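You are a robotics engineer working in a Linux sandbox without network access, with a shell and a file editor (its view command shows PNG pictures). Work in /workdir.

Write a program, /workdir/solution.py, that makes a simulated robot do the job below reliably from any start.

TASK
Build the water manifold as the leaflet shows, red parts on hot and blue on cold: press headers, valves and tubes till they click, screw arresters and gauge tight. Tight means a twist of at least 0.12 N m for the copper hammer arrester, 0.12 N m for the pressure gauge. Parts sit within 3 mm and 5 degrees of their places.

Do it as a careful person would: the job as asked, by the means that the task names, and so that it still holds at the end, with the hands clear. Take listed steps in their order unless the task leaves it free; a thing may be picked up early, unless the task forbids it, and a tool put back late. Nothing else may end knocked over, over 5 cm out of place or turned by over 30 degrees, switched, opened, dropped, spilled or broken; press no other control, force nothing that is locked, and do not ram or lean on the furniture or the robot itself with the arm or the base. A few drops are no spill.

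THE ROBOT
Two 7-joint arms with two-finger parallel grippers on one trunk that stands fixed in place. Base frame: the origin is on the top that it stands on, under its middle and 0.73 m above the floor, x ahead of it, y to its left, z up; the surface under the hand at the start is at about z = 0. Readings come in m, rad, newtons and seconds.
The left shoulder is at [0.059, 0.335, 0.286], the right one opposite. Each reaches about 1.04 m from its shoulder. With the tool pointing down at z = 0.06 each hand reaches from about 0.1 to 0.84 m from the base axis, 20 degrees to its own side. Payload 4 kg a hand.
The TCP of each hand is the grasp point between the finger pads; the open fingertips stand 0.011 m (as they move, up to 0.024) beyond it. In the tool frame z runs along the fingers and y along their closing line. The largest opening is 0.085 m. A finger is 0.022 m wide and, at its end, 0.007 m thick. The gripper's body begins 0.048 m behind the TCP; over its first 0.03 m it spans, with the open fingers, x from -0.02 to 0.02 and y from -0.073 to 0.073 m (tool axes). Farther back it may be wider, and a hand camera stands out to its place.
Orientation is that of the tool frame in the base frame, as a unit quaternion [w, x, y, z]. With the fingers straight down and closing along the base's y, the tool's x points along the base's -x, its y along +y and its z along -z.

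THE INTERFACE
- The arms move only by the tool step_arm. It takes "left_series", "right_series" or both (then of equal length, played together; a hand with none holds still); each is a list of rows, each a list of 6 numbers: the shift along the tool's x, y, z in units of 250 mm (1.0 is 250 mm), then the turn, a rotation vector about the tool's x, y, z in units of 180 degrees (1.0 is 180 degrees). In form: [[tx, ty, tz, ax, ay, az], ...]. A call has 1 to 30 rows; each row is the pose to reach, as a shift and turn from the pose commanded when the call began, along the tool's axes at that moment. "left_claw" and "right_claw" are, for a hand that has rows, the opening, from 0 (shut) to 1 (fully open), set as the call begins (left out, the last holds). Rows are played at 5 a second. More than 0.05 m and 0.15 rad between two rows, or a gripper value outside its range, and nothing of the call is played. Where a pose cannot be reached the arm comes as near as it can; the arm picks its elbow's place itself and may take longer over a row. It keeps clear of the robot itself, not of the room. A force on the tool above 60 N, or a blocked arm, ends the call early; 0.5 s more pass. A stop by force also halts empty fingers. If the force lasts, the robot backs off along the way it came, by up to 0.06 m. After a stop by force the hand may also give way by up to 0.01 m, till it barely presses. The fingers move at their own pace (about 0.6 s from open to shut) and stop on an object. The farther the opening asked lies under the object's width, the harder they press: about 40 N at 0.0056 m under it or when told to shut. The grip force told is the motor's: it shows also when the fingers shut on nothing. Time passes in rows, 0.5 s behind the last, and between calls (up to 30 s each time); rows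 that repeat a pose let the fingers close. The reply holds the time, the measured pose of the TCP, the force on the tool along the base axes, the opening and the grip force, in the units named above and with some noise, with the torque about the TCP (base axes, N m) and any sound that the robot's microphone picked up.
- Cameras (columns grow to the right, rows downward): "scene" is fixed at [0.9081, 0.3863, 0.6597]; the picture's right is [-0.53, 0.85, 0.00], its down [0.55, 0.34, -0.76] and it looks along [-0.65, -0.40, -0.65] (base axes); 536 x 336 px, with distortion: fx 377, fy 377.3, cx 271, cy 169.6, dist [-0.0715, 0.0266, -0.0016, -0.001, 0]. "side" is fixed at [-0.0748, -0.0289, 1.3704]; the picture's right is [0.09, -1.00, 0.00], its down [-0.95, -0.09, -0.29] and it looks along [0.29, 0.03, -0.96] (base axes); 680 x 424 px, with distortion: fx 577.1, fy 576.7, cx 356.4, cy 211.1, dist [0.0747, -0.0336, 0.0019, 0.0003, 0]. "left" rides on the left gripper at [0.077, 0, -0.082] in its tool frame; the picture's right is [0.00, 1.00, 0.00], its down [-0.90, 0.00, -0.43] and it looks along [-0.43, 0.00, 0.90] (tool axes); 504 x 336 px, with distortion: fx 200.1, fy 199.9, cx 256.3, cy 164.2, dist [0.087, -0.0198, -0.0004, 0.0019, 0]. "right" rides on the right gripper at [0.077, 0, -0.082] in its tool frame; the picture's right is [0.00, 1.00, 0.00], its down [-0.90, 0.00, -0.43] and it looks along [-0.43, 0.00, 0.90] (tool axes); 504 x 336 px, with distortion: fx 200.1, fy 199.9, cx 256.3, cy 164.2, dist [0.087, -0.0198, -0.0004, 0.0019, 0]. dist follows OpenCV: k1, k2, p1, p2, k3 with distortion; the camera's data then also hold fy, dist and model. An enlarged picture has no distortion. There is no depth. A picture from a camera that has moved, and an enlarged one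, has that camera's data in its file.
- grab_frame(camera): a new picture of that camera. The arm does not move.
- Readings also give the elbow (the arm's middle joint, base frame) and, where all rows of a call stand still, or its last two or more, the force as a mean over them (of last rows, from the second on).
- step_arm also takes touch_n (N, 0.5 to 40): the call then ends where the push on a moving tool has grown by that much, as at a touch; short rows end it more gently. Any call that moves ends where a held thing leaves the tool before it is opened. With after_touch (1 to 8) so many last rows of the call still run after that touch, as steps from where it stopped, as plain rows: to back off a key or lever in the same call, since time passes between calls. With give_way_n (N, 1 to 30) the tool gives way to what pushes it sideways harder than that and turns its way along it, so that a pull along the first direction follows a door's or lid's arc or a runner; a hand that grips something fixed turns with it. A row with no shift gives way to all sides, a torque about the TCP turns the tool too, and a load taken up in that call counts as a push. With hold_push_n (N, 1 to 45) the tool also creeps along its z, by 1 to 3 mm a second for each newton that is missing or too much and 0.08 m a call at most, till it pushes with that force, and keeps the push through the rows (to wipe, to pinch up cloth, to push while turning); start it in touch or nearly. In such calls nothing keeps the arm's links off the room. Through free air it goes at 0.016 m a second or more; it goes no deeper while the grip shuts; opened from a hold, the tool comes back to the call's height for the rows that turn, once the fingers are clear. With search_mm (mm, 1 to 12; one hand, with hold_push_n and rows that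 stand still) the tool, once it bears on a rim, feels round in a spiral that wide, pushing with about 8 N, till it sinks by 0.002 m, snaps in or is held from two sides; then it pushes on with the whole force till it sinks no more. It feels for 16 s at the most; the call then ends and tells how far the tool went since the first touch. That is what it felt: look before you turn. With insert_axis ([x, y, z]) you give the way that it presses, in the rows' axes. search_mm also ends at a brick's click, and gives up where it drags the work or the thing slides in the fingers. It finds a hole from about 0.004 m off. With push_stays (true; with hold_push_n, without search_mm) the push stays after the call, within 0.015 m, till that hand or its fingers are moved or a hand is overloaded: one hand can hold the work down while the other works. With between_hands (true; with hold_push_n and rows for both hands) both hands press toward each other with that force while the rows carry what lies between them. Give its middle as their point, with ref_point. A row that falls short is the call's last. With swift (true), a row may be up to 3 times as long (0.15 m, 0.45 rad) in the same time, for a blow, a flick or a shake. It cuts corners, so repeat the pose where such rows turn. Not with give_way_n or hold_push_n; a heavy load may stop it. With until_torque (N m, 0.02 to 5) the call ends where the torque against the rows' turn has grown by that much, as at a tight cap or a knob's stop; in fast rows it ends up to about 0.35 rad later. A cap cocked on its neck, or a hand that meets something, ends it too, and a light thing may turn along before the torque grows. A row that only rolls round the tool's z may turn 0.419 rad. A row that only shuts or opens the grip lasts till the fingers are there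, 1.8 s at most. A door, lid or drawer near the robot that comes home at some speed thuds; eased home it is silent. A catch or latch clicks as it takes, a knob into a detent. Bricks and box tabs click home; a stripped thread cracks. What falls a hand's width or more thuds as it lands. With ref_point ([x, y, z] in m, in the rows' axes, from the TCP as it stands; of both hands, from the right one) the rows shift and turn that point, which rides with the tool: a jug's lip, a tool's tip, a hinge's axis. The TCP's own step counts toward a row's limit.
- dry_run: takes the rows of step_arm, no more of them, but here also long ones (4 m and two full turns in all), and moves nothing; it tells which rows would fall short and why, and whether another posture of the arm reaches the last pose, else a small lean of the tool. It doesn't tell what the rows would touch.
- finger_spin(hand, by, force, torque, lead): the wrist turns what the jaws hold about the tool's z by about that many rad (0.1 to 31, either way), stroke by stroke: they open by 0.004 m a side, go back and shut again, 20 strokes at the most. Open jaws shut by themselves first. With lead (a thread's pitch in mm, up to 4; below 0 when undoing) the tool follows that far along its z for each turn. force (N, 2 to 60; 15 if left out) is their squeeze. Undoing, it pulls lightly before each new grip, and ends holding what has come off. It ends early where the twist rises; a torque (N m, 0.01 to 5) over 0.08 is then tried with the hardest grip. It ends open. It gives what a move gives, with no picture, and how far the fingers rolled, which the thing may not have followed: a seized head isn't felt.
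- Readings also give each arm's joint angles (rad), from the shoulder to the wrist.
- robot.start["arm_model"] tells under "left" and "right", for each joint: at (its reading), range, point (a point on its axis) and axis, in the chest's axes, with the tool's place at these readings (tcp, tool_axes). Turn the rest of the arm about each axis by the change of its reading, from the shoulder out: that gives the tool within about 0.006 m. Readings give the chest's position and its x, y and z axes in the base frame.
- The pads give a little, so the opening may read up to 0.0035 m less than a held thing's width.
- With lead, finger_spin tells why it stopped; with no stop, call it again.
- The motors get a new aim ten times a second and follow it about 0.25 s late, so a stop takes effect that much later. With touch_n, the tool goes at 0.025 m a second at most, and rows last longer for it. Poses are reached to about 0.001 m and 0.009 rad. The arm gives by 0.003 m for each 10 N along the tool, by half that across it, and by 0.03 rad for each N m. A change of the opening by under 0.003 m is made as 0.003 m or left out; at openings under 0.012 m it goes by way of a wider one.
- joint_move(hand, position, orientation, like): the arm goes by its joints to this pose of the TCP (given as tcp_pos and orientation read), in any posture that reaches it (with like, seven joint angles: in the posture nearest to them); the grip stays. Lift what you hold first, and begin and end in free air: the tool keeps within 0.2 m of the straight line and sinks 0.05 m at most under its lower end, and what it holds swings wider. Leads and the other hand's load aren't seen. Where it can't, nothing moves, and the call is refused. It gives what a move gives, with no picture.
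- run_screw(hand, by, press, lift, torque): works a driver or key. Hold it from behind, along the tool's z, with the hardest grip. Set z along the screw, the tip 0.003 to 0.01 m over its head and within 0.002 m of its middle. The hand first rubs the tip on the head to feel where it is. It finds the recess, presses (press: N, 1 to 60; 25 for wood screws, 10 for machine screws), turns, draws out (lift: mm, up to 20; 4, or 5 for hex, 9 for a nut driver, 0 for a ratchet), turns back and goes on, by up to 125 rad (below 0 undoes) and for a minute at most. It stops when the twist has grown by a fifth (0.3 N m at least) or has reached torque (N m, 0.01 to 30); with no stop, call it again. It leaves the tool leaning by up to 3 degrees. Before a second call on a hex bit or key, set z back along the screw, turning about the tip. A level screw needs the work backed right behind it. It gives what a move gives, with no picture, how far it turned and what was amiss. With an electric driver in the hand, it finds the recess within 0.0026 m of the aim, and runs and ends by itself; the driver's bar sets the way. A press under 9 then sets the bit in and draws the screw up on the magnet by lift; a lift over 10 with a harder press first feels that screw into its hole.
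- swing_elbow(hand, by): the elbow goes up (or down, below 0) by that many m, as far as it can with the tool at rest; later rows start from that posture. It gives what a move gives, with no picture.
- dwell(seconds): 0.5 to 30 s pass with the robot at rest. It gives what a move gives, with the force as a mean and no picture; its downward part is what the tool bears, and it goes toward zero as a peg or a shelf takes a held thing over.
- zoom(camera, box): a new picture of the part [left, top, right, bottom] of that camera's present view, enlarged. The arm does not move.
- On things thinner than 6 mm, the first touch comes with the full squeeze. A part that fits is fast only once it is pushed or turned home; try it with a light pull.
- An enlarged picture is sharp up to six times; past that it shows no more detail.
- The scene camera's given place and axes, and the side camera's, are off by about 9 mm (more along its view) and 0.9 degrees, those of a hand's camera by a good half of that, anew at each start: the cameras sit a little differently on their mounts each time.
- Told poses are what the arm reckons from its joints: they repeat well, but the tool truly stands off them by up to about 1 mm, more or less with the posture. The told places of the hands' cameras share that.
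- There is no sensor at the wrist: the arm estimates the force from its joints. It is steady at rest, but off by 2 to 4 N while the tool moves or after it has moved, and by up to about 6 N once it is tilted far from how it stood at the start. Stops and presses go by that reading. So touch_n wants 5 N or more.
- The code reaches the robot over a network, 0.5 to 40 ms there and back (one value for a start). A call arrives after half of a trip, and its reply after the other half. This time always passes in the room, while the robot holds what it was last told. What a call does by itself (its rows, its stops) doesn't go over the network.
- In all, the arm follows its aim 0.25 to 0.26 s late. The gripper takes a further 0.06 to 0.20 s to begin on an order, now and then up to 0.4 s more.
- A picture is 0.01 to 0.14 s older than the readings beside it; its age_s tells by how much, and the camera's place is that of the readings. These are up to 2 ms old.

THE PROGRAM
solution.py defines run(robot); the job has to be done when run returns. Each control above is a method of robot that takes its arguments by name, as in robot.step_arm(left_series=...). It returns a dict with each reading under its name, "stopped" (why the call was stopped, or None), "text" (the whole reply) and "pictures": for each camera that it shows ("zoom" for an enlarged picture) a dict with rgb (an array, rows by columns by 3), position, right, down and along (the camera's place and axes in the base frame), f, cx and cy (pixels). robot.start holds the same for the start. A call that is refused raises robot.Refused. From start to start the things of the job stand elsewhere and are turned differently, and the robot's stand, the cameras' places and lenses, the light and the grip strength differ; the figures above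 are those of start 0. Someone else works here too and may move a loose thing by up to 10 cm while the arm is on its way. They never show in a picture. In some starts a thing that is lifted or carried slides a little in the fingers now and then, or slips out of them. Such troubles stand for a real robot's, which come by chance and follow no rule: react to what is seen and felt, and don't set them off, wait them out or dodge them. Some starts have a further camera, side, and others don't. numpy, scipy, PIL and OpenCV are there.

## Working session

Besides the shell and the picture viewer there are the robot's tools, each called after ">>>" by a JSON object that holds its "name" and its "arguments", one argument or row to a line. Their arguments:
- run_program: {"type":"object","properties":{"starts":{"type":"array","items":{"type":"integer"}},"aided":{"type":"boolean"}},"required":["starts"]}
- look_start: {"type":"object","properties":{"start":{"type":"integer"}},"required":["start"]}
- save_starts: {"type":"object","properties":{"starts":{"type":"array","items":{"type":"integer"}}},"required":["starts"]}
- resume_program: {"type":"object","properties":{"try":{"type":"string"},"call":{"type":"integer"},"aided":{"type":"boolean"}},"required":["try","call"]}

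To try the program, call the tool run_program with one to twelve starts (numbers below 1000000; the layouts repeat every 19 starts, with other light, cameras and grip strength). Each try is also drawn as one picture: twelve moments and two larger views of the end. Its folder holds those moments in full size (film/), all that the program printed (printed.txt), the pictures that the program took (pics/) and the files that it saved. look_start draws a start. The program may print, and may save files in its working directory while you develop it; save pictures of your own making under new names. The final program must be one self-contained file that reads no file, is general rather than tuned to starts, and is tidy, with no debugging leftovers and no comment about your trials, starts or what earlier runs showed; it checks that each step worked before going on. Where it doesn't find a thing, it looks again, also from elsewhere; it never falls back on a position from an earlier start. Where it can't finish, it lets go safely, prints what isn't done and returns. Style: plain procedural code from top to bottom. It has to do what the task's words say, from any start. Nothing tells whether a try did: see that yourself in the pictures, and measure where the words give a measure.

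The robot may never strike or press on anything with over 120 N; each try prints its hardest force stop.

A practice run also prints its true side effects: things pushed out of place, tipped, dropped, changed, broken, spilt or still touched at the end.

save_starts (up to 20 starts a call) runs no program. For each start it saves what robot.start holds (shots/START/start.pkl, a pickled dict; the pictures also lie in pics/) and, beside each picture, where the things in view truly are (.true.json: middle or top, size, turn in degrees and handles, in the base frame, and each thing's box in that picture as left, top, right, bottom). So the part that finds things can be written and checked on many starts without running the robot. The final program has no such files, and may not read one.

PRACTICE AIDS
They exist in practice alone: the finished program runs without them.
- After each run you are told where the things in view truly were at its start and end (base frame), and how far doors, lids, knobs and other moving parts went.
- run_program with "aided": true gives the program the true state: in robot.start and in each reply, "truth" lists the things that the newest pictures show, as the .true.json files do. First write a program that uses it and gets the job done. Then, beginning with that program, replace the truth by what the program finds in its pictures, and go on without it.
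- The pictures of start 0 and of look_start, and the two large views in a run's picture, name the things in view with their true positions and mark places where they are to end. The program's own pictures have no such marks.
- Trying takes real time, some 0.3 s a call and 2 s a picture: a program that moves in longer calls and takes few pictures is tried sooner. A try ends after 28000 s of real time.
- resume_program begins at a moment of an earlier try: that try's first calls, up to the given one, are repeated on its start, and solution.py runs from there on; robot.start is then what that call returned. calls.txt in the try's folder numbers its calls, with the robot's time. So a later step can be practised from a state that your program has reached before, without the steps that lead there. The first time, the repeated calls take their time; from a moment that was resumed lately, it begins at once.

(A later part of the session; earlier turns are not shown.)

```bash
cd /workdir && ls runs | tail -12; ls runs/017_start6; cut -c1-190 runs/017_start6/log.txt
```

```text
011_start4
012_start0
013_start0
014_start0
015_start0
016_start0
017_start0
017_start12
017_start2
017_start4
017_start6
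017_start9
calls.txt
film
film.png
log.txt
pics
pics.pkl
printed.txt
snaps.pkl
solution.py
trace.txt
   4   10.4 board 0.842 (288.4 78.9 0.0 | -1.1 0.0 0.0)
  38   61.5 found red rack 0.613 (300.7 392.1 -0.0 | -179.8 -0.0 0.0)
  38   61.5 found arrester 0.705 (219.9 338.5 13.4 | 154.3 90.0 178.6)
  38   61.5 found arrester 0.661 (432.8 -241.2 13.5 | 50.9 90.0 84.8)
  38   61.5 found blue header 0.593 (456.2 92.6 0.0 | 0.0 0.0 0.0)
  38   61.5 found red header 0.641 (408.4 36.4 0.0 | 1.1 -0.0 0.0)
  38   61.5 found red valve 0.674 (138.1 293.4 12.6 | 15.7 17.0 90.0)
  38   61.5 found red valve 0.653 (351.9 329.4 12.6 | 27.9 17.0 90.0)
  38   61.5 found red valve 0.510 (54.4 164.3 12.6 | 177.6 17.0 90.0)
  38   61.5 found blue valve 0.766 (469.8 -166.5 12.7 | -176.3 17.0 90.0)
  38   61.5 found blue valve 0.661 (163.8 -86.7 12.7 | 155.1 17.0 90.0)
  38   61.5 found blue valve 0.645 (280.1 -181.2 12.7 | 75.3 17.0 90.0)
  38   61.5 found gauge 0.539 (298.0 -103.1 0.0 | 1.6 -0.0 -0.0)
  38   61.5 survey [0.88 0.79 0.94 0.88 0.87 0.91 0.9  0.94 0.91 0.95 0.86 0.86 0.6 ] (285.5 76.4 0.0 | -0.1 -0.0 -0.0) ['(74.1 4.4 -78.4 | 90.2 -0.5 -25.0)', '(75.3 2.5 -78.2 | 89.8 0.0 -26
  79  173.1 found blue rack 0.635 (299.4 -238.5 0.1 | -0.1 0.0 0.0)
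  79  173.1 survey [0.83 0.76 0.96 0.89 0.88 0.9  0.92 0.93 0.93 0.93 0.88 0.89 0.6  0.8 ] (285.3 76.5 0.0 | -0.1 -0.0 -0.0) ['(74.8 4.4 -78.7 | 90.2 -0.5 -25.1)', '(75.0 2.4 -78.2 | 89.8 0.
  79  173.1 move blue header place right 4.409 (455.9 93.0 37.8 | -89.9 -0.0 -180.0) -> (328.3 76.4 18.0 | -0.1 -0.0 -0.0)
  85  228.3 measure blue header 0.882 0.668 (-0.1 -0.4 0.0 | -0.2 0.0 -0.0) E[-0.3 -0.4 -0.5 y-90 t0 z[0, 51]]
  88  232.9 grip blue header 30.000 E[-0.3 -0.4 -0.5 y-90 t0 z[0, 51]]
  92  238.3 hold [0.73 0.67 0.52] (0.0 0.0 0.0 | 0.0 0.0 -0.0) E[0.4 -0.7 0.0 y-90 t0 z[56, 108]]
  92  238.3 seat board 0.929 (1.0 -0.0 -0.0 | -0.0 -0.0 0.0) 
  94  241.0 touch blue header (-0.6 0.0 1.2 | -0.2 -0.1 0.0)
  95  242.9 pressed 30 snap (328.2 76.0 55.7 | -90.3 0.0 -180.0) [-7.1 -7.6 27.3]
  99  247.3 fastened blue header True E[1.3 -0.6 -0.5 y-90 t0 z[18, 69]]
  99  247.3 move red header place right 0.270 (407.7 36.6 37.8 | 91.1 -0.0 180.0) -> (243.3 76.6 18.0 | -0.2 -0.0 -0.0)
 103  258.8 measure red header 0.882 0.744 (-0.5 -0.5 0.0 | 0.2 0.0 -0.0) E[-0.8 -0.9 -0.5 y-89 t0 z[0, 51]]
 106  263.9 grip red header 30.000 E[0.2 -0.9 -0.5 y-89 t0 z[0, 51]]
 110  270.1 hold [0.92 0.81 0.66] (-0.0 -0.0 0.0 | 0.0 -0.0 -0.0) E[0.1 -0.1 -0.1 y-90 t0 z[56, 107]]
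 110  270.1 seat board 0.848 (-1.4 0.0 0.0 | -0.0 0.0 -0.0) 
 112  272.8 touch red header (0.2 -0.2 1.5 | 0.0 0.0 0.2)
 113  274.7 pressed 30 snap (242.3 76.0 55.9 | 89.9 -0.1 179.9) [-1.1 -8.6 28.5]
 116  278.3 fastened red header True E[-0.1 -0.4 -0.5 y-90 t0 z[18, 69]]
 116  278.3 move gauge place right 0.174 (298.2 -102.9 49.4 | -69.7 -0.0 -180.0) -> (329.0 -33.6 52.1 | -0.2 -0.0 -0.0)
 120  288.2 measure gauge 0.737 0.560 (-2.3 -0.4 0.0 | -4.3 0.0 0.0) E[-0.0 -0.5 0.0 y-159 t0 z[0, 48]]
 123  292.6 grip gauge 48.700 E[-0.0 -0.5 0.0 y-159 t0 z[0, 48]]
 126  295.5 hold [0.74 0.81 0.67] (-0.0 -0.0 1.0 | 0.0 -0.0 0.0) E[-0.3 -0.1 1.0 y-164 t0 z[84, 132]]
 126  295.5 seat blue header 0.821 (-0.8 1.3 0.0 | -0.0 -0.0 -0.0) E[0.5 0.7 -0.5 y-90 t0 z[18, 69]]
 128  297.7 touch gauge (-0.1 -1.0 6.7 | 0.3 0.0 0.2)
 129  360.6 spin None 14.312 (328.9 -33.3 104.3 | -175.2 0.2 -179.9)
 130  400.0 spin the twist at the wrist rose to the torque asked for 4.276 (328.3 -33.8 103.8 | -12.2 -0.4 179.9)
 132  402.3 fastened gauge True E[0.1 0.7 0.1 y-161 t0 z[52, 100]]
 132  402.3 move arrester table right 1.821 (283.4 309.8 27.7 | -24.7 40.0 180.0) -> (435.0 116.1 0.0 | -40.0 0.0 0.0)
 136  409.9 measure arrester 0.840 0.419 (-0.0 -1.2 0.6 | -0.0 0.0 -0.4) E[-0.7 0.2 -0.6 y156 t90 z[0, 27]]
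 139  414.2 grip arrester 26.900 E[0.3 0.2 -0.6 y66 t90 z[0, 27]]
 144  426.3 hold [0.83 0.49 0.45] (-0.0 0.0 -0.0 | 0.0 -0.0 -0.0) E[0.1 -0.6 -0.0 y137 t1 z[30, 130]]
 146  428.9 set down arrester 0.309 E[0.0 0.1 -0.2 y137 t1 z[0, 100]]
 148  432.0 move arrester place right 0.216 (435.0 116.1 99.1 | -160.0 0.0 -180.0) -> (328.3 22.7 52.0 | -30.2 -0.0 -0.0)
 152  450.4 measure arrester 0.811 0.367 (0.1 -0.4 -0.0 | -0.6 0.0 -0.0) E[-0.2 -0.3 -0.2 y137 t0 z[0, 100]]
 155  454.6 grip arrester 26.900 E[-0.2 -0.3 -0.2 y137 t0 z[0, 100]]
 159  458.6 hold [0.88 0.78 0.65] (0.0 -0.0 -0.0 | -0.0 -0.0 -0.0) E[-0.7 -0.5 -0.3 y146 t1 z[84, 184]]
 159  458.6 seat blue header 0.860 (-0.0 -0.5 -0.0 | 0.0 -0.0 -0.0) E[0.5 0.2 -0.5 y-90 t0 z[18, 69]]
 161  461.0 touch arrester (0.2 -0.9 5.5 | 0.1 -0.1 -0.1)
 162  525.9 spin None 17.977 (328.5 21.7 152.4 | -100.3 0.0 179.4)
 163  539.7 spin the twist at the wrist rose to the torque asked for 0.541 (328.6 21.9 152.1 | -85.5 0.4 179.2)
 165  541.8 fastened arrester True E[0.3 0.2 -0.2 y150 t0 z[52, 152]]
 165  541.8 move arrester table right 3.068 (465.2 -262.2 28.6 | -33.0 30.0 180.0) -> (494.0 -244.1 0.2 | -80.0 0.0 0.0)
 169  549.7 measure arrester 0.953 0.536 (-0.0 0.6 -0.5 | -0.0 0.0 0.4) E[-0.9 0.2 -0.5 y147 t90 z[0, 27]]
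 172  553.9 grip arrester 26.900 E[-0.9 0.2 -0.5 y59 t90 z[0, 27]]
 178  565.6 hold [0.66 0.67 0.6 ] (0.0 -0.0 1.5 | 0.0 0.0 0.0) E[0.3 0.7 0.6 y100 t3 z[29, 130]]
 180  568.2 set down arrester 1.484 E[-0.0 0.9 -1.1 y100 t3 z[0, 101]]
 182  571.6 move arrester place right 0.214 (494.0 -244.1 99.3 | -140.0 0.0 -180.0) -> (241.7 -5.9 52.0 | -0.2 -0.0 -0.0)
 187  577.8 measure arrester 0.795 0.418 (-1.9 0.3 -0.0 | 0.7 -0.0 -0.0) E[-0.1 -0.2 -0.1 y100 t0 z[0, 100]]
 190  582.0 grip arrester 26.900 E[-0.1 -0.2 -0.1 y100 t0 z[0, 100]]
 194  587.7 hold [0.74 0.69 0.57] (0.0 -0.0 -0.0 | 0.0 0.0 0.0) E[-0.1 -0.0 0.5 y180 t0 z[83, 184]]
 194  587.7 seat red header 0.682 (0.0 -0.0 0.0 | 0.0 0.0 0.0) E[-0.1 -0.4 -0.5 y-90 t0 z[18, 69]]
 196  590.1 touch arrester (0.2 -0.3 5.8 | 0.1 -0.0 -0.1)
 197  651.0 spin None 13.963 (241.5 -6.0 153.0 | -140.1 -0.5 -179.9)
 198  689.0 spin the twist at the wrist rose to the torque asked for 4.712 (241.5 -5.8 151.7 | 1.6 0.6 179.7)
 200  691.1 fastened arrester True E[-0.3 0.1 -0.2 y-176 t0 z[52, 152]]
 200  691.1 move blue valve table right 9.509 (164.6 -85.4 27.9 | -115.4 -10.0 -180.0) -> (413.2 167.4 12.7 | 34.6 17.0 90.0)
 204  702.7 measure blue valve 0.887 0.859 (0.4 0.1 0.7 | 0.0 0.1 -0.0) E[0.2 0.5 -0.2 y155 t90 z[-7, 28]]
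 207  706.7 grip blue valve 23.500 E[0.2 -0.5 -1.2 y155 t90 z[-7, 31]]
 212  729.3 hold [0.16 0.69 0.51] (-0.6 2.0 -0.0 | -0.0 -0.0 -0.0) E[0.6 -0.9 0.7 y34 t90 z[23, 61]]
 214  731.9 set down blue valve 1.777 E[0.1 -0.9 -1.2 y35 t90 z[-7, 31]]
 216  734.2 move blue valve table right 1.631 (445.0 131.8 25.4 | 124.6 -50.0 180.0) -> (435.4 236.1 -0.0 | 60.0 0.0 0.0)
 220  741.0 measure blue valve 0.869 0.894 (0.4 0.1 0.4 | -0.0 -0.9 0.3) E[1.4 -1.4 -0.2 y34 t90 z[-7, 28]]
 223  745.6 grip blue valve 38.100 E[1.4 -1.4 -0.2 y34 t90 z[-7, 28]]
 229  765.6 hold [0.25 0.42 0.63] (-0.5 -1.1 -1.6 | 1.9 -0.3 0.8) E[1.2 -0.6 0.6 y151 t0 z[27, 87]]
 231  768.3 set down blue valve 0.448 E[0.5 -0.5 -0.0 y149 t1 z[0, 60]]
 233  770.8 move blue valve place right 1.092 (438.5 241.5 44.9 | -30.0 0.0 180.0) -> (328.5 77.2 52.0 | 179.8 0.0 0.0)
 237  782.3 measure blue valve 0.910 0.687 (0.1 0.1 -0.0 | -0.8 0.0 0.0) E[-0.5 -0.4 -0.0 y149 t0 z[0, 60]]
 240  787.5 grip blue valve 38.100 E[0.5 -0.4 -0.0 y149 t0 z[0, 60]]
 244  796.1 hold [0.81 0.7  0.61] (-0.0 0.0 0.0 | -0.0 0.0 -0.0) E[0.3 -1.0 0.1 y-90 t0 z[91, 151]]
 244  796.1 seat blue header 0.881 (-0.3 -1.3 -0.0 | 0.0 -0.0 -0.0) E[0.2 -1.1 -0.5 y-90 t0 z[18, 69]]
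 246  798.9 touch blue valve (0.3 -0.0 1.2 | -0.0 -0.1 0.2)
 247  800.8 pressed 30 snap (321.7 76.7 96.6 | 89.8 0.1 -179.6) [-3.8 -8.6 28.5]
 251  805.1 fastened blue valve True E[-0.1 -1.1 0.0 y-90 t0 z[52, 112]]
 251  805.1 move blue valve table right 1.687 (460.4 -115.5 23.2 | -85.8 -60.0 180.0) -> (435.4 236.1 -0.0 | 180.0 0.0 0.0)
 255  819.9 measure blue valve 0.915 0.905 (-0.4 -0.1 0.3 | -0.0 -0.2 0.1) E[0.5 -0.6 -0.2 y-176 t90 z[-7, 28]]
 258  824.6 grip blue valve 38.100 E[-0.5 -0.6 -0.2 y-176 t90 z[-7, 28]]
 263  835.0 hold [0.52 0.42 0.65] (-0.1 -2.5 -0.4 | -0.1 -0.7 -1.0) E[0.2 0.1 -0.3 y-92 t1 z[30, 90]]
 265  837.7 set down blue valve -0.399 E[0.1 -0.9 -0.0 y-92 t1 z[0, 60]]
 267  840.2 move blue valve place right 0.298 (435.4 236.1 58.2 | 180.0 0.0 180.0) -> (328.3 130.9 52.0 | 179.9 0.0 0.0)
 271  854.7 measure blue valve 0.847 0.534 (-0.8 0.0 -0.0 | -1.4 0.0 0.0) E[0.9 -0.8 -0.0 y-92 t0 z[0, 60]]
 274  859.0 grip blue valve 25.200 E[0.9 -0.8 -0.0 y-92 t0 z[0, 60]]
 278  863.6 hold [0.9  0.79 0.6 ] (0.0 0.0 -0.0 | -0.0 0.0 0.0) E[0.3 -0.9 -0.6 y-91 t1 z[90, 151]]
 278  863.6 seat blue header 0.866 (0.3 0.5 0.0 | -0.0 0.0 0.0) E[0.5 -0.6 -0.5 y-90 t0 z[18, 69]]
 280  866.4 touch blue valve (0.1 -0.1 1.6 | -0.3 -0.0 0.2)
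 281  868.3 pressed 30 snap (328.6 131.8 109.9 | 179.7 0.1 -179.9) [-4.1 -7.6 29.1]
 285  873.1 fastened blue valve True E[0.4 -0.5 -0.0 y-91 t0 z[52, 112]]
 285  873.1 move blue valve table right 7.321 (309.5 -185.8 26.0 | -104.0 -15.0 180.0) -> (428.7 206.2 12.6 | 156.0 17.0 90.0)
 289  884.7 measure blue valve 0.953 0.779 (0.4 0.1 0.1 | -0.0 -0.3 0.1) E[-0.7 -0.2 -0.2 y76 t90 z[-7, 28]]
 292  889.1 grip blue valve 59.900 E[0.3 -0.2 -0.2 y76 t90 z[-7, 28]]
 297  918.5 hold [0.9  0.8  0.65] (0.0 0.0 -0.0 | -0.0 -0.0 0.0) E[0.3 -1.1 -0.6 y156 t90 z[23, 58]]
 299  921.2 set down blue valve -0.371 E[0.4 -0.9 -0.2 y156 t90 z[-7, 28]]
 301  923.7 move blue valve table left 2.052 (440.8 248.4 26.8 | 66.0 40.0 180.0) -> (435.4 236.1 -0.0 | -160.0 0.0 0.0)
 307  940.8 measure blue valve 0.883 0.651 (0.9 0.3 0.4 | 0.0 0.3 -0.1) E[-0.5 -0.2 -0.2 y156 t90 z[-7, 28]]
 310  945.0 grip blue valve 38.100 E[-0.5 -0.2 -0.2 y157 t90 z[-7, 28]]
 314  958.0 hold [0.5  0.47 0.62] (-1.7 -0.8 -3.2 | 1.8 0.8 0.3) E[0.2 0.6 -3.3 y-69 t0 z[30, 90]]
 316  960.9 set down blue valve -2.869 E[0.5 0.9 -0.0 y-71 t1 z[0, 60]]
 318  963.6 move blue valve place left 0.137 (435.4 236.1 58.2 | 20.0 0.0 180.0) -> (328.8 186.4 52.0 | 179.8 0.0 0.0)
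 322  973.3 measure blue valve 0.884 0.360 (1.0 0.3 -0.0 | -0.7 0.0 -0.0) E[-0.4 -0.7 -0.0 y-71 t0 z[0, 60]]
 325  977.6 grip blue valve 25.200 E[-0.4 0.3 -0.0 y-71 t0 z[0, 60]]
 329  981.4 hold [0.82 0.73 0.45] (-0.0 0.0 -0.0 | -0.0 0.0 0.0) E[-1.0 -0.0 -0.4 y-90 t0 z[91, 151]]
 329  981.4 seat blue header 0.879 (-1.1 0.8 0.0 | 0.0 -0.0 0.0) E[-0.6 0.3 -0.5 y-90 t0 z[18, 69]]
 331  984.2 touch blue valve (0.2 -0.1 1.5 | 0.1 -0.2 -0.0)
 332  986.1 pressed 30 snap (328.7 186.9 108.3 | 0.1 -0.2 -179.8) [-3.9  2.  29.9]
 338  992.9 fingertips 0.665
 339  994.8 pressed 38 snap (328.0 186.8 135.7 | 0.1 -0.3 -179.9) [-5.8  2.7 38.6]
 341  996.4 fastened blue valve True E[-0.7 0.3 -0.0 y-91 t0 z[52, 112]]
 341  996.4 move red valve table left 2.477 (154.9 253.8 26.8 | -74.3 40.0 -180.0) -> (164.3 -123.2 0.0 | -120.0 0.0 0.0)
 345 1003.3 measure red valve 0.886 0.664 (0.2 0.1 0.2 | -0.0 -0.4 0.1) E[0.4 0.5 -0.2 y15 t90 z[-7, 28]]
 348 1008.0 grip red valve 38.100 E[0.4 0.5 -0.2 y15 t90 z[-7, 28]]
 353 1026.3 hold [0.54 0.44 0.64] (-1.5 -0.6 -2.8 | 2.0 0.6 0.4) E[-0.3 0.9 -2.7 y-29 t0 z[30, 91]]
 355 1029.1 set down red valve -2.826 E[0.2 1.4 0.0 y-31 t1 z[0, 60]]
 357 1031.6 move red valve place left 0.946 (161.2 -128.6 45.0 | -30.0 0.0 180.0) -> (241.9 49.1 52.0 | 179.8 0.0 0.0)
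 362 1047.5 measure red valve 0.907 0.644 (1.0 -0.4 -0.0 | -1.8 -0.0 -0.0) E[-0.8 0.8 0.0 y-31 t0 z[0, 60]]
 365 1052.2 grip red valve 38.100 E[-0.8 0.8 0.0 y-31 t1 z[0, 60]]
 367 1056.8 TROUBLE the left hand met something on its way
 374 1065.7 found red valve 0.714 (163.3 -78.0 12.6 | 179.4 17.0 90.0)
 374 1065.7 move red valve table right 5.982 (164.0 -7.7 28.6 | 89.4 30.0 180.0) -> (164.3 -123.2 0.0 | -100.0 0.0 0.0)
 381 1092.0 measure red valve 0.843 0.618 (-1.0 -0.3 -0.9 | -0.0 0.3 -0.1) E[0.5 -0.9 -0.2 y180 t90 z[-7, 28]]
 384 1096.2 grip red valve 24.100 E[1.5 -0.9 -1.2 y168 t94 z[-8, 33]]
 389 1119.5 hold [0.48 0.43 0.53] (0.6 4.1 -0.7 | -4.4 -0.3 3.7) E[0.4 -0.2 -1.1 y-12 t4 z[29, 91]]
 391 1122.2 set down red valve -6.202 E[0.3 -0.3 0.0 y-9 t1 z[0, 60]]
 393 1125.3 move red valve place left 2.302 (163.3 -129.3 45.0 | 170.0 0.0 180.0) -> (241.9 49.1 52.0 | 179.8 0.0 0.0)
 400 1145.3 measure red valve 0.855 0.552 (-1.0 -0.2 -0.0 | 0.8 0.0 0.0) E[0.3 0.7 0.0 y-10 t0 z[0, 60]]
 403 1149.8 grip red valve 38.100 E[0.3 -0.3 0.0 y-10 t1 z[0, 60]]
 408 1170.3 hold [0.8  0.69 0.59] (-0.0 0.0 0.0 | -0.0 0.0 -0.0) E[-0.6 0.4 -0.1 y-91 t1 z[91, 151]]
 408 1170.3 seat red header 0.937 (-0.4 0.1 0.0 | 0.0 -0.0 -0.0) E[-0.5 -0.3 -0.5 y-90 t0 z[18, 69]]
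 410 1173.1 touch red valve (0.0 -0.0 1.3 | 0.1 -0.2 -0.0)
 411 1175.0 pressed 30 snap (235.1 49.8 97.3 | 89.8 0.1 -179.4) [-3.1  4.1 28. ]
 414 1178.6 fastened red valve True E[-0.8 -0.7 -0.0 y-91 t0 z[52, 112]]
 414 1178.6 move red valve table right 7.086 (49.1 195.6 25.1 | -93.1 0.0 -180.0) -> (119.0 120.9 12.6 | 136.9 17.0 90.0)
 422 1203.2 measure red valve 0.894 0.843 (-0.7 -0.2 -1.6 | -0.0 -0.1 0.0) E[0.8 -1.0 -0.2 y177 t90 z[-7, 28]]
 425 1207.9 grip red valve 37.500 E[-0.2 -1.0 -0.2 y177 t90 z[-7, 28]]
 428 1210.7 hold [0.38 0.34 0.64] (-0.6 -0.9 1.0 | 1.1 -0.6 -0.2) E[0.8 0.3 0.1 y137 t90 z[24, 59]]
 430 1213.5 set down red valve -0.423 E[1.1 -0.1 -0.3 y137 t90 z[-7, 28]]
 432 1215.7 move red valve table right 2.494 (141.7 154.0 27.5 | 46.9 30.0 180.0) -> (464.5 -64.0 0.1 | 0.0 0.0 0.0)
 436 1227.7 measure red valve 0.911 0.701 (0.3 0.1 -0.7 | -0.0 0.5 -0.2) E[0.2 -0.2 -0.3 y137 t90 z[-7, 28]]
 439 1231.9 grip red valve 38.100 E[-0.8 -0.2 -0.3 y138 t90 z[-7, 28]]
 444 1253.0 hold [0.56 0.45 0.56] (-1.0 -0.9 -2.4 | 1.6 0.7 0.8) E[0.3 -1.3 -2.5 y91 t1 z[30, 91]]
 446 1255.9 set down red valve -2.907 E[-0.2 -1.0 0.1 y89 t1 z[0, 60]]
 448 1258.4 move red valve place right 0.586 (464.5 -64.0 58.3 | -0.0 0.0 180.0) -> (241.6 104.2 52.0 | 179.9 0.0 0.0)
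 452 1268.0 measure red valve 0.814 0.564 (-0.2 0.4 -0.0 | -1.3 0.0 -0.0) E[-0.5 -0.8 0.1 y89 t0 z[0, 60]]
 455 1272.1 grip red valve 25.200 E[-0.5 -0.8 0.1 y89 t0 z[0, 60]]
 459 1285.8 hold [0.59 0.49 0.54] (0.0 -0.0 -0.0 | -0.0 0.0 0.0) E[0.3 0.0 -0.4 y-83 t1 z[90, 151]]
 459 1285.8 seat red header 0.837 (0.8 0.0 -0.0 | -0.0 0.0 0.0) E[0.3 -0.2 -0.5 y-90 t0 z[18, 69]]
 461 1288.7 touch red valve (-0.3 -0.0 0.9 | 0.2 -0.0 0.1)
 462 1290.6 pressed 30 snap (243.4 104.1 107.1 | 179.7 0.2 180.0) [-1.6 -9.9 28.9]
 466 1295.2 fastened red valve True E[0.1 0.3 -0.0 y-82 t0 z[52, 112]]
 466 1295.2 move red valve table right 2.118 (376.6 294.3 26.8 | 118.3 -40.0 -180.0) -> (435.5 266.1 -0.0 | 60.0 0.0 0.0)
 471 1302.0 measure red valve 0.887 0.826 (0.7 0.2 1.4 | -0.0 -0.4 0.1) E[0.4 -1.0 -0.2 y28 t90 z[-7, 28]]
 474 1306.6 grip red valve 38.100 E[1.4 0.0 -0.2 y28 t90 z[-7, 28]]
 475 1307.9 TROUBLE a red valve slipped out of the fingers
 482 1312.5 found red valve 0.648 (360.5 320.7 12.6 | 26.7 17.0 90.0)
 482 1312.5 move red valve table right 2.109 (385.4 284.6 26.8 | -63.3 40.0 180.0) -> (435.5 266.1 -0.0 | 60.0 0.0 0.0)
 486 1328.4 measure red valve 0.811 0.645 (0.9 0.3 -1.6 | 0.0 0.1 -0.0) E[-0.5 1.5 -0.2 y27 t90 z[-7, 28]]
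 489 1333.1 grip red valve 38.100 E[-0.5 1.5 -0.2 y27 t90 z[-7, 28]]
 495 1368.0 hold [0.43 0.36 0.43] (-1.2 -2.0 -8.7 | 1.3 2.5 1.1) E[2.2 -0.7 -10.4 y151 t1 z[31, 92]]
 497 1370.6 set down red valve -8.120 E[2.6 0.5 -3.0 y150 t3 z[2, 64]]
 499 1373.3 move red valve place right 1.187 (435.5 266.1 58.2 | 60.0 0.0 180.0) -> (242.5 159.3 52.0 | 179.8 0.0 0.0)
 504 1383.8 measure red valve 0.886 0.554 (-0.3 0.9 -0.0 | -0.9 0.0 0.0) E[0.7 -0.4 -0.0 y149 t0 z[0, 60]]
 507 1388.2 grip red valve 25.200 E[0.7 -0.4 -0.0 y149 t0 z[0, 60]]
 511 1397.8 hold [0.79 0.69 0.56] (-0.0 -0.0 0.0 | -0.0 -0.0 0.0) E[0.4 -0.9 -0.1 y-90 t0 z[91, 151]]
 511 1397.8 seat red header 0.895 (0.7 -0.2 -0.0 | -0.0 -0.0 0.0) E[1.0 -0.4 -0.5 y-90 t0 z[18, 69]]
 513 1400.7 touch red valve (0.5 -0.3 1.6 | 0.2 -0.1 -0.0)
 514 1402.6 pressed 30 snap (242.9 159.1 108.0 | 180.0 0.1 179.9) [-2.1 -6.5 23.5]
 518 1406.9 fastened red valve True E[1.0 0.1 -0.0 y-90 t0 z[52, 112]]
 518 1406.9 move blue tube place right 0.282 (299.5 -238.5 95.7 | -90.1 0.0 180.0) -> (328.1 75.9 95.0 | 29.9 -0.0 -0.0)
 522 1422.0 measure blue tube 0.902 0.575 (0.3 -1.1 -0.0 | 4.0 0.0 -0.0) E[-0.2 -1.6 0.1 y-90 t0 z[6, 96]]
 525 1426.3 grip blue tube 15.700 E[-0.2 -1.6 0.1 y-90 t0 z[6, 96]]
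 529 1433.2 hold [0.74 0.64 0.64] (-0.0 0.0 0.0 | -0.0 0.0 0.0) E[0.6 -1.0 -0.1 y-60 t0 z[134, 224]]
 529 1433.2 seat blue valve 0.929 (-0.1 -1.2 0.0 | 0.0 0.0 0.0) E[0.0 0.2 0.0 y-90 t0 z[52, 112]]
 531 1436.0 touch blue tube (-0.2 -0.3 0.2 | -0.0 -0.1 -0.1)
 532 1437.9 pressed 30 snap (328.7 77.3 183.4 | -60.3 0.1 -179.8) [-2.8 -5.1 28.6]
 536 1442.5 fastened blue tube True E[0.2 0.2 1.0 y-60 t0 z[94, 184]]
 536 1442.5 move blue tube place right 0.266 (359.5 -238.6 95.7 | -90.1 0.0 180.0) -> (328.6 131.4 95.0 | 59.8 0.0 -0.0)
 540 1447.5 measure blue tube 0.904 0.562 (0.1 -0.7 -0.0 | -1.4 0.0 0.0) E[119.6 -1.2 0.1 y-90 t0 z[6, 96]]
 543 1451.5 grip blue tube 15.700 E[119.6 -1.2 0.1 y-90 t0 z[6, 96]]
 547 1458.7 hold [0.72 0.63 0.59] (-0.0 0.0 0.0 | -0.0 0.0 -0.0) E[0.3 54.4 39.4 y-60 t0 z[94, 184]]
 547 1458.7 seat blue valve 0.888 (0.9 -0.7 0.0 | -0.0 0.0 0.0) E[-0.5 0.1 -0.0 y-91 t0 z[52, 112]]
 550 1462.0 touch blue tube (0.2 0.4 16.0 | 0.1 -0.1 0.2)
 551 1471.2 pressed 12 snap (329.6 128.4 183.9 | -30.3 -0.6 -178.4) [-0.1  1.4  1.2]
 552 1472.0 searched (0.3 -4.4 -0.9 | -0.1 -1.6 -0.6)
 553 1473.9 pressed 30 snap (329.1 129.6 182.5 | -30.2 -0.7 -178.4) [-3.8 -4.1 30.5]
 557 1478.0 fastened blue tube True E[-0.3 55.1 1.0 y-60 t0 z[94, 184]]
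 557 1478.0 move blue tube place left 1.174 (239.5 -238.4 95.7 | 179.9 -0.0 180.0) -> (327.6 187.3 95.0 | 89.9 0.0 -0.0)
 563 1495.8 measure blue tube 0.529 0.635 (-1.3 0.5 -0.0 | 3.4 -0.0 -0.0) E[-1.8 0.0 0.1 y-90 t0 z[6, 96]]
 566 1500.0 grip blue tube 15.700 E[-1.8 0.0 0.1 y-90 t0 z[6, 96]]
 567 1501.2 TROUBLE a blue tube slipped out of the fingers
```

```bash
cd /workdir && tail -5 runs/017_start6/trace.txt | cut -c1-250; cat runs/017_start6/printed.txt | tail -5; echo; grep -v -E "found|hold|seat|touch|pressed|spin" runs/017_start9/log.txt | cut -c1-170
```

```text
 648 zoom pic 151
 649 1667.0 joint_ r  (86.3 -104.9 213.5 | -60.0 15.0 -179.9) F[0.0, 0.3, -0.4] w30.0  
 650 zoom pic 152
 651 zoom pic 153
 652 zoom pic 154
Trying again: the left hand met something on its way
Trying again: a red valve slipped out of the fingers
Trying again: a blue tube slipped out of the fingers
Not done: a blue tube was not found again

   4   10.8 board 0.886 (281.0 31.0 0.0 | 0.0 0.0 0.0)
  38   62.5 survey [0.82 0.82 0.78 0.91 0.9  0.87 0.88 0.94 0.88 0.88 0.88 0.85 0.75 0.62] (284.8 26.8 -0.0 | -0.0 0.0 -0.0) ['(76.3 0.1 -87.9 | 89.8 -0.3 -25.8)', '(76.3
  38   62.5 move arrester push right 13.036 (287.9 -240.8 43.0 | -178.4 0.0 -160.0) -> (437.6 -244.9 13.5 | 143.8 90.0 -37.8)
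  41   97.0 measure arrester 0.783 0.572 (-0.0 0.7 1.0 | -0.0 -0.0 -0.0) E[-0.1 -0.1 -0.5 y2 t90 z[0, 27]]
  47  103.6 measure arrester 0.750 0.567 (-0.0 4.4 0.8 | -0.0 -0.0 1.4) E[1.1 -0.6 0.5 y-89 t90 z[-2, 29]]
  47  103.6 move blue header place right 0.205 (470.8 27.1 37.8 | 90.2 0.0 -180.0) -> (327.8 26.8 18.0 | -0.0 0.0 -0.0)
  51  116.0 measure blue header 0.871 0.744 (-0.3 -0.3 0.0 | 0.0 0.0 0.0) E[-0.5 -0.2 -0.5 y-90 t0 z[0, 51]]
  54  121.4 grip blue header 30.000 E[-0.5 -0.2 -0.5 y-90 t0 z[0, 51]]
  68  139.4 fingertips 0.648
  72  143.7 fastened blue header True E[0.2 -0.2 -0.5 y-90 t0 z[18, 69]]
  72  143.7 move red header place right 1.581 (392.3 -1.0 43.8 | 95.3 -0.0 180.0) -> (242.2 26.8 18.0 | -0.0 0.0 -0.0)
  76  147.5 measure red header 0.898 0.770 (-0.5 -0.3 0.0 | -0.2 0.0 -0.0) E[-0.5 -0.5 -0.5 y-85 t0 z[0, 51]]
  79  152.3 grip red header 30.000 E[-0.5 -0.5 -0.5 y-85 t0 z[0, 51]]
  89  167.3 fastened red header True E[-0.1 -0.1 -0.5 y-90 t0 z[18, 69]]
  89  167.3 move gauge place right 0.159 (445.2 -318.4 49.4 | -149.1 -0.0 -180.0) -> (328.2 -83.2 52.0 | 60.0 0.0 -0.0)
  93  180.0 measure gauge 0.750 0.691 (0.1 -1.3 0.0 | -4.9 -0.0 0.0) E[1.0 0.3 0.0 y58 t0 z[0, 48]]
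  96  184.5 grip gauge 48.000 E[1.0 0.3 0.0 y58 t0 z[0, 48]]
 105  294.6 fastened gauge True E[-0.1 0.9 0.0 y135 t0 z[52, 100]]
 105  294.6 move arrester table right 7.377 (406.9 -249.5 27.5 | 0.2 0.0 180.0) -> (541.4 -310.2 13.5 | 123.1 90.0 -37.1)
 109  302.1 measure arrester 0.894 0.886 (-0.0 -0.8 0.4 | 0.0 0.0 -0.7) E[0.7 -0.4 0.5 y-89 t90 z[-2, 29]]
 112  306.3 grip arrester 26.400 E[0.7 0.6 0.5 y-90 t90 z[-2, 29]]
 118  312.9 set down arrester -3.805 E[-1.4 0.6 -0.5 y-100 t88 z[-3, 31]]
 120  315.1 move arrester table right 2.158 (332.3 236.0 28.6 | -28.9 20.0 180.0) -> (435.1 216.7 -0.0 | 0.0 0.0 0.0)
 125  324.4 measure arrester 0.944 0.589 (-0.0 0.1 1.1 | 0.0 0.0 -0.5) E[-0.5 0.5 -0.6 y151 t90 z[0, 27]]
 128  328.6 grip arrester 26.800 E[-0.5 0.5 -0.6 y61 t90 z[0, 27]]
 135  356.7 set down arrester -1.050 E[0.1 0.7 -0.3 y180 t0 z[0, 100]]
 137  359.5 move arrester place right 0.329 (435.1 216.7 99.1 | -0.0 0.0 180.0) -> (327.9 -27.1 52.0 | -30.0 -0.0 -0.0)
 141  367.4 measure arrester 0.875 0.392 (0.5 -0.2 0.0 | 3.3 -0.0 0.0) E[0.6 0.5 -0.3 y180 t0 z[0, 100]]
 144  371.6 grip arrester 26.800 E[0.6 0.5 -0.3 y180 t0 z[0, 100]]
 154  482.1 fastened arrester True E[0.1 0.2 -0.2 y149 t0 z[52, 152]]
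 154  482.1 move arrester table right 2.283 (478.6 -287.6 28.6 | -19.8 -30.0 180.0) -> (494.6 -293.4 0.0 | -80.0 0.0 0.0)
 158  489.4 measure arrester 0.945 0.684 (0.0 -0.6 -1.8 | -0.0 0.0 -0.5) E[0.3 0.1 0.5 y-109 t90 z[-2, 29]]
 161  493.6 grip arrester 26.400 E[0.3 0.1 0.5 y-109 t90 z[-2, 29]]
 167  506.2 set down arrester 0.791 E[-0.4 1.6 -0.2 y91 t1 z[0, 100]]
 169  509.1 move arrester place right 0.204 (494.6 -293.4 99.1 | -20.0 0.0 180.0) -> (241.8 -55.6 52.0 | -60.1 -0.0 -0.0)
 173  516.3 measure arrester 0.878 0.382 (1.4 0.6 0.0 | -2.1 0.0 0.0) E[0.4 0.4 -0.2 y91 t0 z[0, 100]]
 176  520.5 grip arrester 26.800 E[0.4 0.4 -0.2 y91 t0 z[0, 100]]
 186  634.0 fastened arrester True E[-0.2 0.8 -0.2 y114 t0 z[52, 152]]
 186  634.0 move blue valve table right 1.733 (390.3 -168.3 25.4 | 160.4 -50.0 180.0) -> (435.1 216.7 -0.0 | 60.0 0.0 0.0)
 190  648.7 measure blue valve 0.675 0.880 (-0.0 -0.0 0.3 | 0.0 -0.1 0.0) E[0.2 -0.6 -2.2 y70 t90 z[0, 26]]
 193  653.4 grip blue valve 37.900 E[0.2 -0.6 -2.2 y66 t90 z[0, 26]]
 201  667.5 set down blue valve 0.206 E[1.2 -0.9 -0.0 y166 t0 z[0, 60]]
 203  670.0 move blue valve place right 1.013 (438.2 222.1 44.9 | -30.0 0.0 180.0) -> (328.0 27.2 52.0 | -180.0 -0.0 0.0)
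 207  681.1 measure blue valve 0.920 0.687 (-0.1 -0.1 -0.0 | 16.3 0.0 0.0) E[-0.3 -0.4 -0.0 y166 t0 z[0, 60]]
 210  686.8 grip blue valve 37.900 E[-0.3 0.6 -0.0 y166 t1 z[0, 60]]
 220  702.9 fastened blue valve True E[-0.3 -0.3 -0.0 y-90 t0 z[52, 112]]
 220  702.9 move blue valve table right 6.636 (208.6 -190.1 27.6 | 122.0 30.0 180.0) -> (405.3 209.7 12.6 | 92.0 17.0 90.0)
 225  713.4 measure blue valve 0.815 0.737 (-0.3 -0.1 0.2 | 0.0 -0.0 0.0) E[-0.5 0.4 -0.2 y32 t90 z[-7, 28]]
 228  717.8 grip blue valve 37.900 E[0.5 0.4 -0.2 y32 t90 z[-7, 28]]
 234  732.6 set down blue valve -0.162 E[1.1 -0.3 -0.2 y92 t90 z[-7, 29]]
 236  735.2 move blue valve table left 2.937 (454.8 217.3 27.5 | -178.0 -30.0 -180.0) -> (435.1 216.7 -0.0 | 180.0 0.0 0.0)
 242  757.4 measure blue valve 0.901 0.870 (0.7 0.2 -2.6 | 0.0 0.1 -0.0) E[-1.5 0.4 -0.2 y92 t90 z[-7, 28]]
 245  762.1 grip blue valve 37.900 E[-1.5 0.4 -0.2 y92 t90 z[-7, 28]]
 251  777.0 set down blue valve -0.909 E[-1.1 -0.3 -0.0 y-89 t1 z[0, 60]]
 253  779.5 move blue valve place left 0.211 (435.1 216.7 58.2 | -0.0 0.0 180.0) -> (327.9 81.7 52.0 | -180.0 -0.0 0.0)
 257  784.9 measure blue valve 0.844 0.430 (-1.5 0.3 -0.0 | 3.0 0.0 0.0) E[0.3 -1.0 -0.0 y-89 t0 z[0, 60]]
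 260  789.0 grip blue valve 25.200 E[0.3 -1.0 -0.0 y-89 t0 z[0, 60]]
 270  801.8 fastened blue valve True E[-0.7 -0.2 -0.0 y-93 t0 z[52, 112]]
 270  801.8 move blue valve table left 6.440 (268.7 -366.6 26.7 | -64.3 -10.0 180.0) -> (456.0 239.0 12.6 | -54.3 17.0 90.0)
 275  810.6 measure blue valve 0.953 0.902 (2.1 0.6 -0.9 | -0.0 -0.5 0.2) E[-1.4 -0.7 -0.2 y-155 t90 z[-7, 28]]
 278  815.2 grip blue valve 37.600 E[-0.4 -0.7 -0.2 y-155 t90 z[-7, 28]]
 285  827.0 set down blue valve 0.229 E[0.1 -0.3 -0.2 y-55 t90 z[-7, 28]]
 287  829.2 move blue valve table left 2.387 (419.1 205.2 27.5 | 35.7 -30.0 180.0) -> (435.1 216.7 -0.0 | -60.0 0.0 0.0)
 291  834.3 measure blue valve 0.867 0.813 (-0.1 -0.0 -0.2 | -0.0 -0.4 0.1) E[0.0 -0.0 -0.2 y-55 t90 z[-7, 28]]
 294  838.7 grip blue valve 37.900 E[0.0 -0.0 -0.2 y-55 t90 z[-7, 28]]
 300  851.9 set down blue valve -1.073 E[1.2 -0.7 -0.0 y31 t1 z[0, 60]]
 302  854.3 move blue valve place left 0.353 (435.1 216.7 58.2 | -60.0 0.0 180.0) -> (327.6 136.8 52.0 | -180.0 -0.0 0.0)
 306  860.3 measure blue valve 0.842 0.511 (0.3 -2.3 -0.0 | 1.0 0.0 0.0) E[-0.5 -2.1 -0.0 y31 t0 z[0, 60]]
 309  864.5 grip blue valve 25.200 E[-0.5 -1.1 -0.0 y31 t1 z[0, 60]]
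 319  881.8 fastened blue valve True E[-0.9 0.6 -0.0 y-90 t0 z[52, 112]]
 319  881.8 move red valve table left 6.762 (142.8 176.3 27.5 | 113.8 -20.0 180.0) -> (432.5 186.2 12.6 | 163.8 17.0 90.0)
 323  888.1 measure red valve 0.954 0.891 (-0.6 -0.2 1.0 | -0.0 0.1 -0.0) E[-0.6 1.0 -0.2 y-156 t90 z[-7, 28]]
 326  892.2 grip red valve 37.900 E[-1.6 1.0 -0.2 y-156 t90 z[-7, 28]]
 333  930.3 set down red valve -0.514 E[0.1 0.7 -0.2 y164 t90 z[-7, 29]]
 335  932.6 move red valve table left 1.978 (438.9 229.6 26.8 | -106.2 -40.0 -180.0) -> (435.1 216.7 -0.0 | 180.0 0.0 0.0)
 341  950.6 measure red valve 0.933 0.891 (1.1 0.3 -1.6 | 0.0 0.1 -0.0) E[-1.5 -0.6 -0.2 y164 t90 z[-7, 28]]
 344  954.8 grip red valve 37.900 E[-1.5 -0.6 -0.2 y164 t90 z[-7, 28]]
 350  969.6 set down red valve -0.768 E[-1.1 -0.3 -0.0 y-90 t0 z[0, 60]]
 352  972.1 move red valve place left 0.790 (428.9 216.7 44.9 | 90.0 0.0 180.0) -> (241.9 -0.2 52.0 | 179.9 -0.0 0.0)
 356  981.6 measure red valve 0.810 0.608 (-0.6 -1.5 -0.0 | 1.3 0.0 0.0) E[-0.6 1.0 -0.0 y-90 t0 z[0, 60]]
 359  986.3 grip red valve 37.900 E[-0.6 1.0 -0.0 y-90 t0 z[0, 60]]
 372 1006.1 fingertips 0.443
 375 1009.7 fastened red valve True E[-1.0 0.4 0.0 y-91 t0 z[52, 112]]
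 375 1009.7 move red valve table right 7.467 (180.9 323.1 26.7 | -19.9 10.0 180.0) -> (414.9 239.6 12.6 | 30.1 17.0 90.0)
 382 1031.3 measure red valve 0.913 0.816 (0.4 0.1 0.5 | -0.0 0.1 -0.0) E[-0.1 0.3 -0.2 y70 t90 z[-7, 28]]
 385 1035.4 grip red valve 37.900 E[-0.1 0.3 -0.2 y70 t90 z[-7, 28]]
 391 1044.6 set down red valve -0.604 E[-0.9 0.7 -0.2 y30 t90 z[-7, 28]]
 393 1046.8 move red valve table right 1.964 (443.8 201.6 25.4 | 120.1 -50.0 180.0) -> (435.1 216.7 -0.0 | 60.0 0.0 0.0)
 397 1062.2 measure red valve 0.856 0.890 (0.2 0.1 0.7 | 0.0 -0.2 0.1) E[-0.4 0.1 -0.2 y30 t90 z[-7, 28]]
 400 1066.3 grip red valve 37.900 E[0.6 0.1 -0.2 y30 t90 z[-7, 28]]
 401 1067.6 TROUBLE a red valve slipped out of the fingers
 407 1077.5 move red valve table right 2.073 (447.7 209.2 26.8 | 122.3 -40.0 180.0) -> (435.1 216.7 -0.0 | 60.0 0.0 0.0)
 410 1089.9 measure red valve 0.876 0.864 (-0.5 -0.2 0.0 | 0.0 0.1 -0.0) E[0.1 0.3 -0.2 y32 t90 z[-7, 28]]
 413 1094.1 grip red valve 37.900 E[1.1 0.3 -0.2 y33 t90 z[-7, 28]]
 417 1120.1 TROUBLE the right arm was stopped on its way: stopped (right hand): the held thing left the tool; the commanded pose is now the measured one
 423 1128.3 move red valve table right 2.235 (470.6 187.7 27.5 | 172.8 30.0 180.0) -> (435.1 216.7 -0.0 | 180.0 0.0 0.0)
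 426 1136.9 measure red valve 0.909 0.785 (-0.1 -0.0 -0.2 | -0.0 0.2 -0.1) E[0.4 0.5 -0.2 y83 t90 z[-7, 28]]
 429 1141.5 grip red valve 37.900 E[-0.6 -0.5 -0.2 y83 t90 z[-7, 28]]
 435 1157.6 set down red valve -2.374 E[-0.1 -0.3 -0.0 y89 t180 z[0, 60]]
 438 1161.2 move red valve place right 0.342 (435.1 216.7 58.2 | -0.0 0.0 180.0) -> (241.3 55.4 52.0 | 179.9 -0.0 0.0)
 442 1174.7 measure red valve 0.779 0.459 (-0.2 -0.2 -0.0 | 0.9 0.0 0.0) E[0.0 -0.2 -0.0 y89 t180 z[0, 60]]
 445 1179.0 grip red valve 25.200 E[0.0 -0.2 -0.0 y89 t180 z[0, 60]]
 459 1198.9 fingertips -0.552
 465 1205.8 fastened red valve False E[-0.4 0.1 -0.0 y87 t180 z[52, 112]]
 465 1205.8 move red valve table right 8.391 (241.9 55.1 110.2 | -0.1 0.0 180.0) -> (141.3 157.0 60.0 | 179.9 -0.0 -180.0)
 468 1210.1 measure red valve 0.794 0.377 (-0.3 -0.3 0.0 | 1.7 0.0 -0.0) E[-0.1 -0.1 -0.0 y87 t180 z[52, 112]]
 471 1214.2 grip red valve 25.200 E[-0.1 -0.1 -0.0 y87 t180 z[52, 112]]
 472 1215.6 TROUBLE a red valve slipped out of the fingers
```

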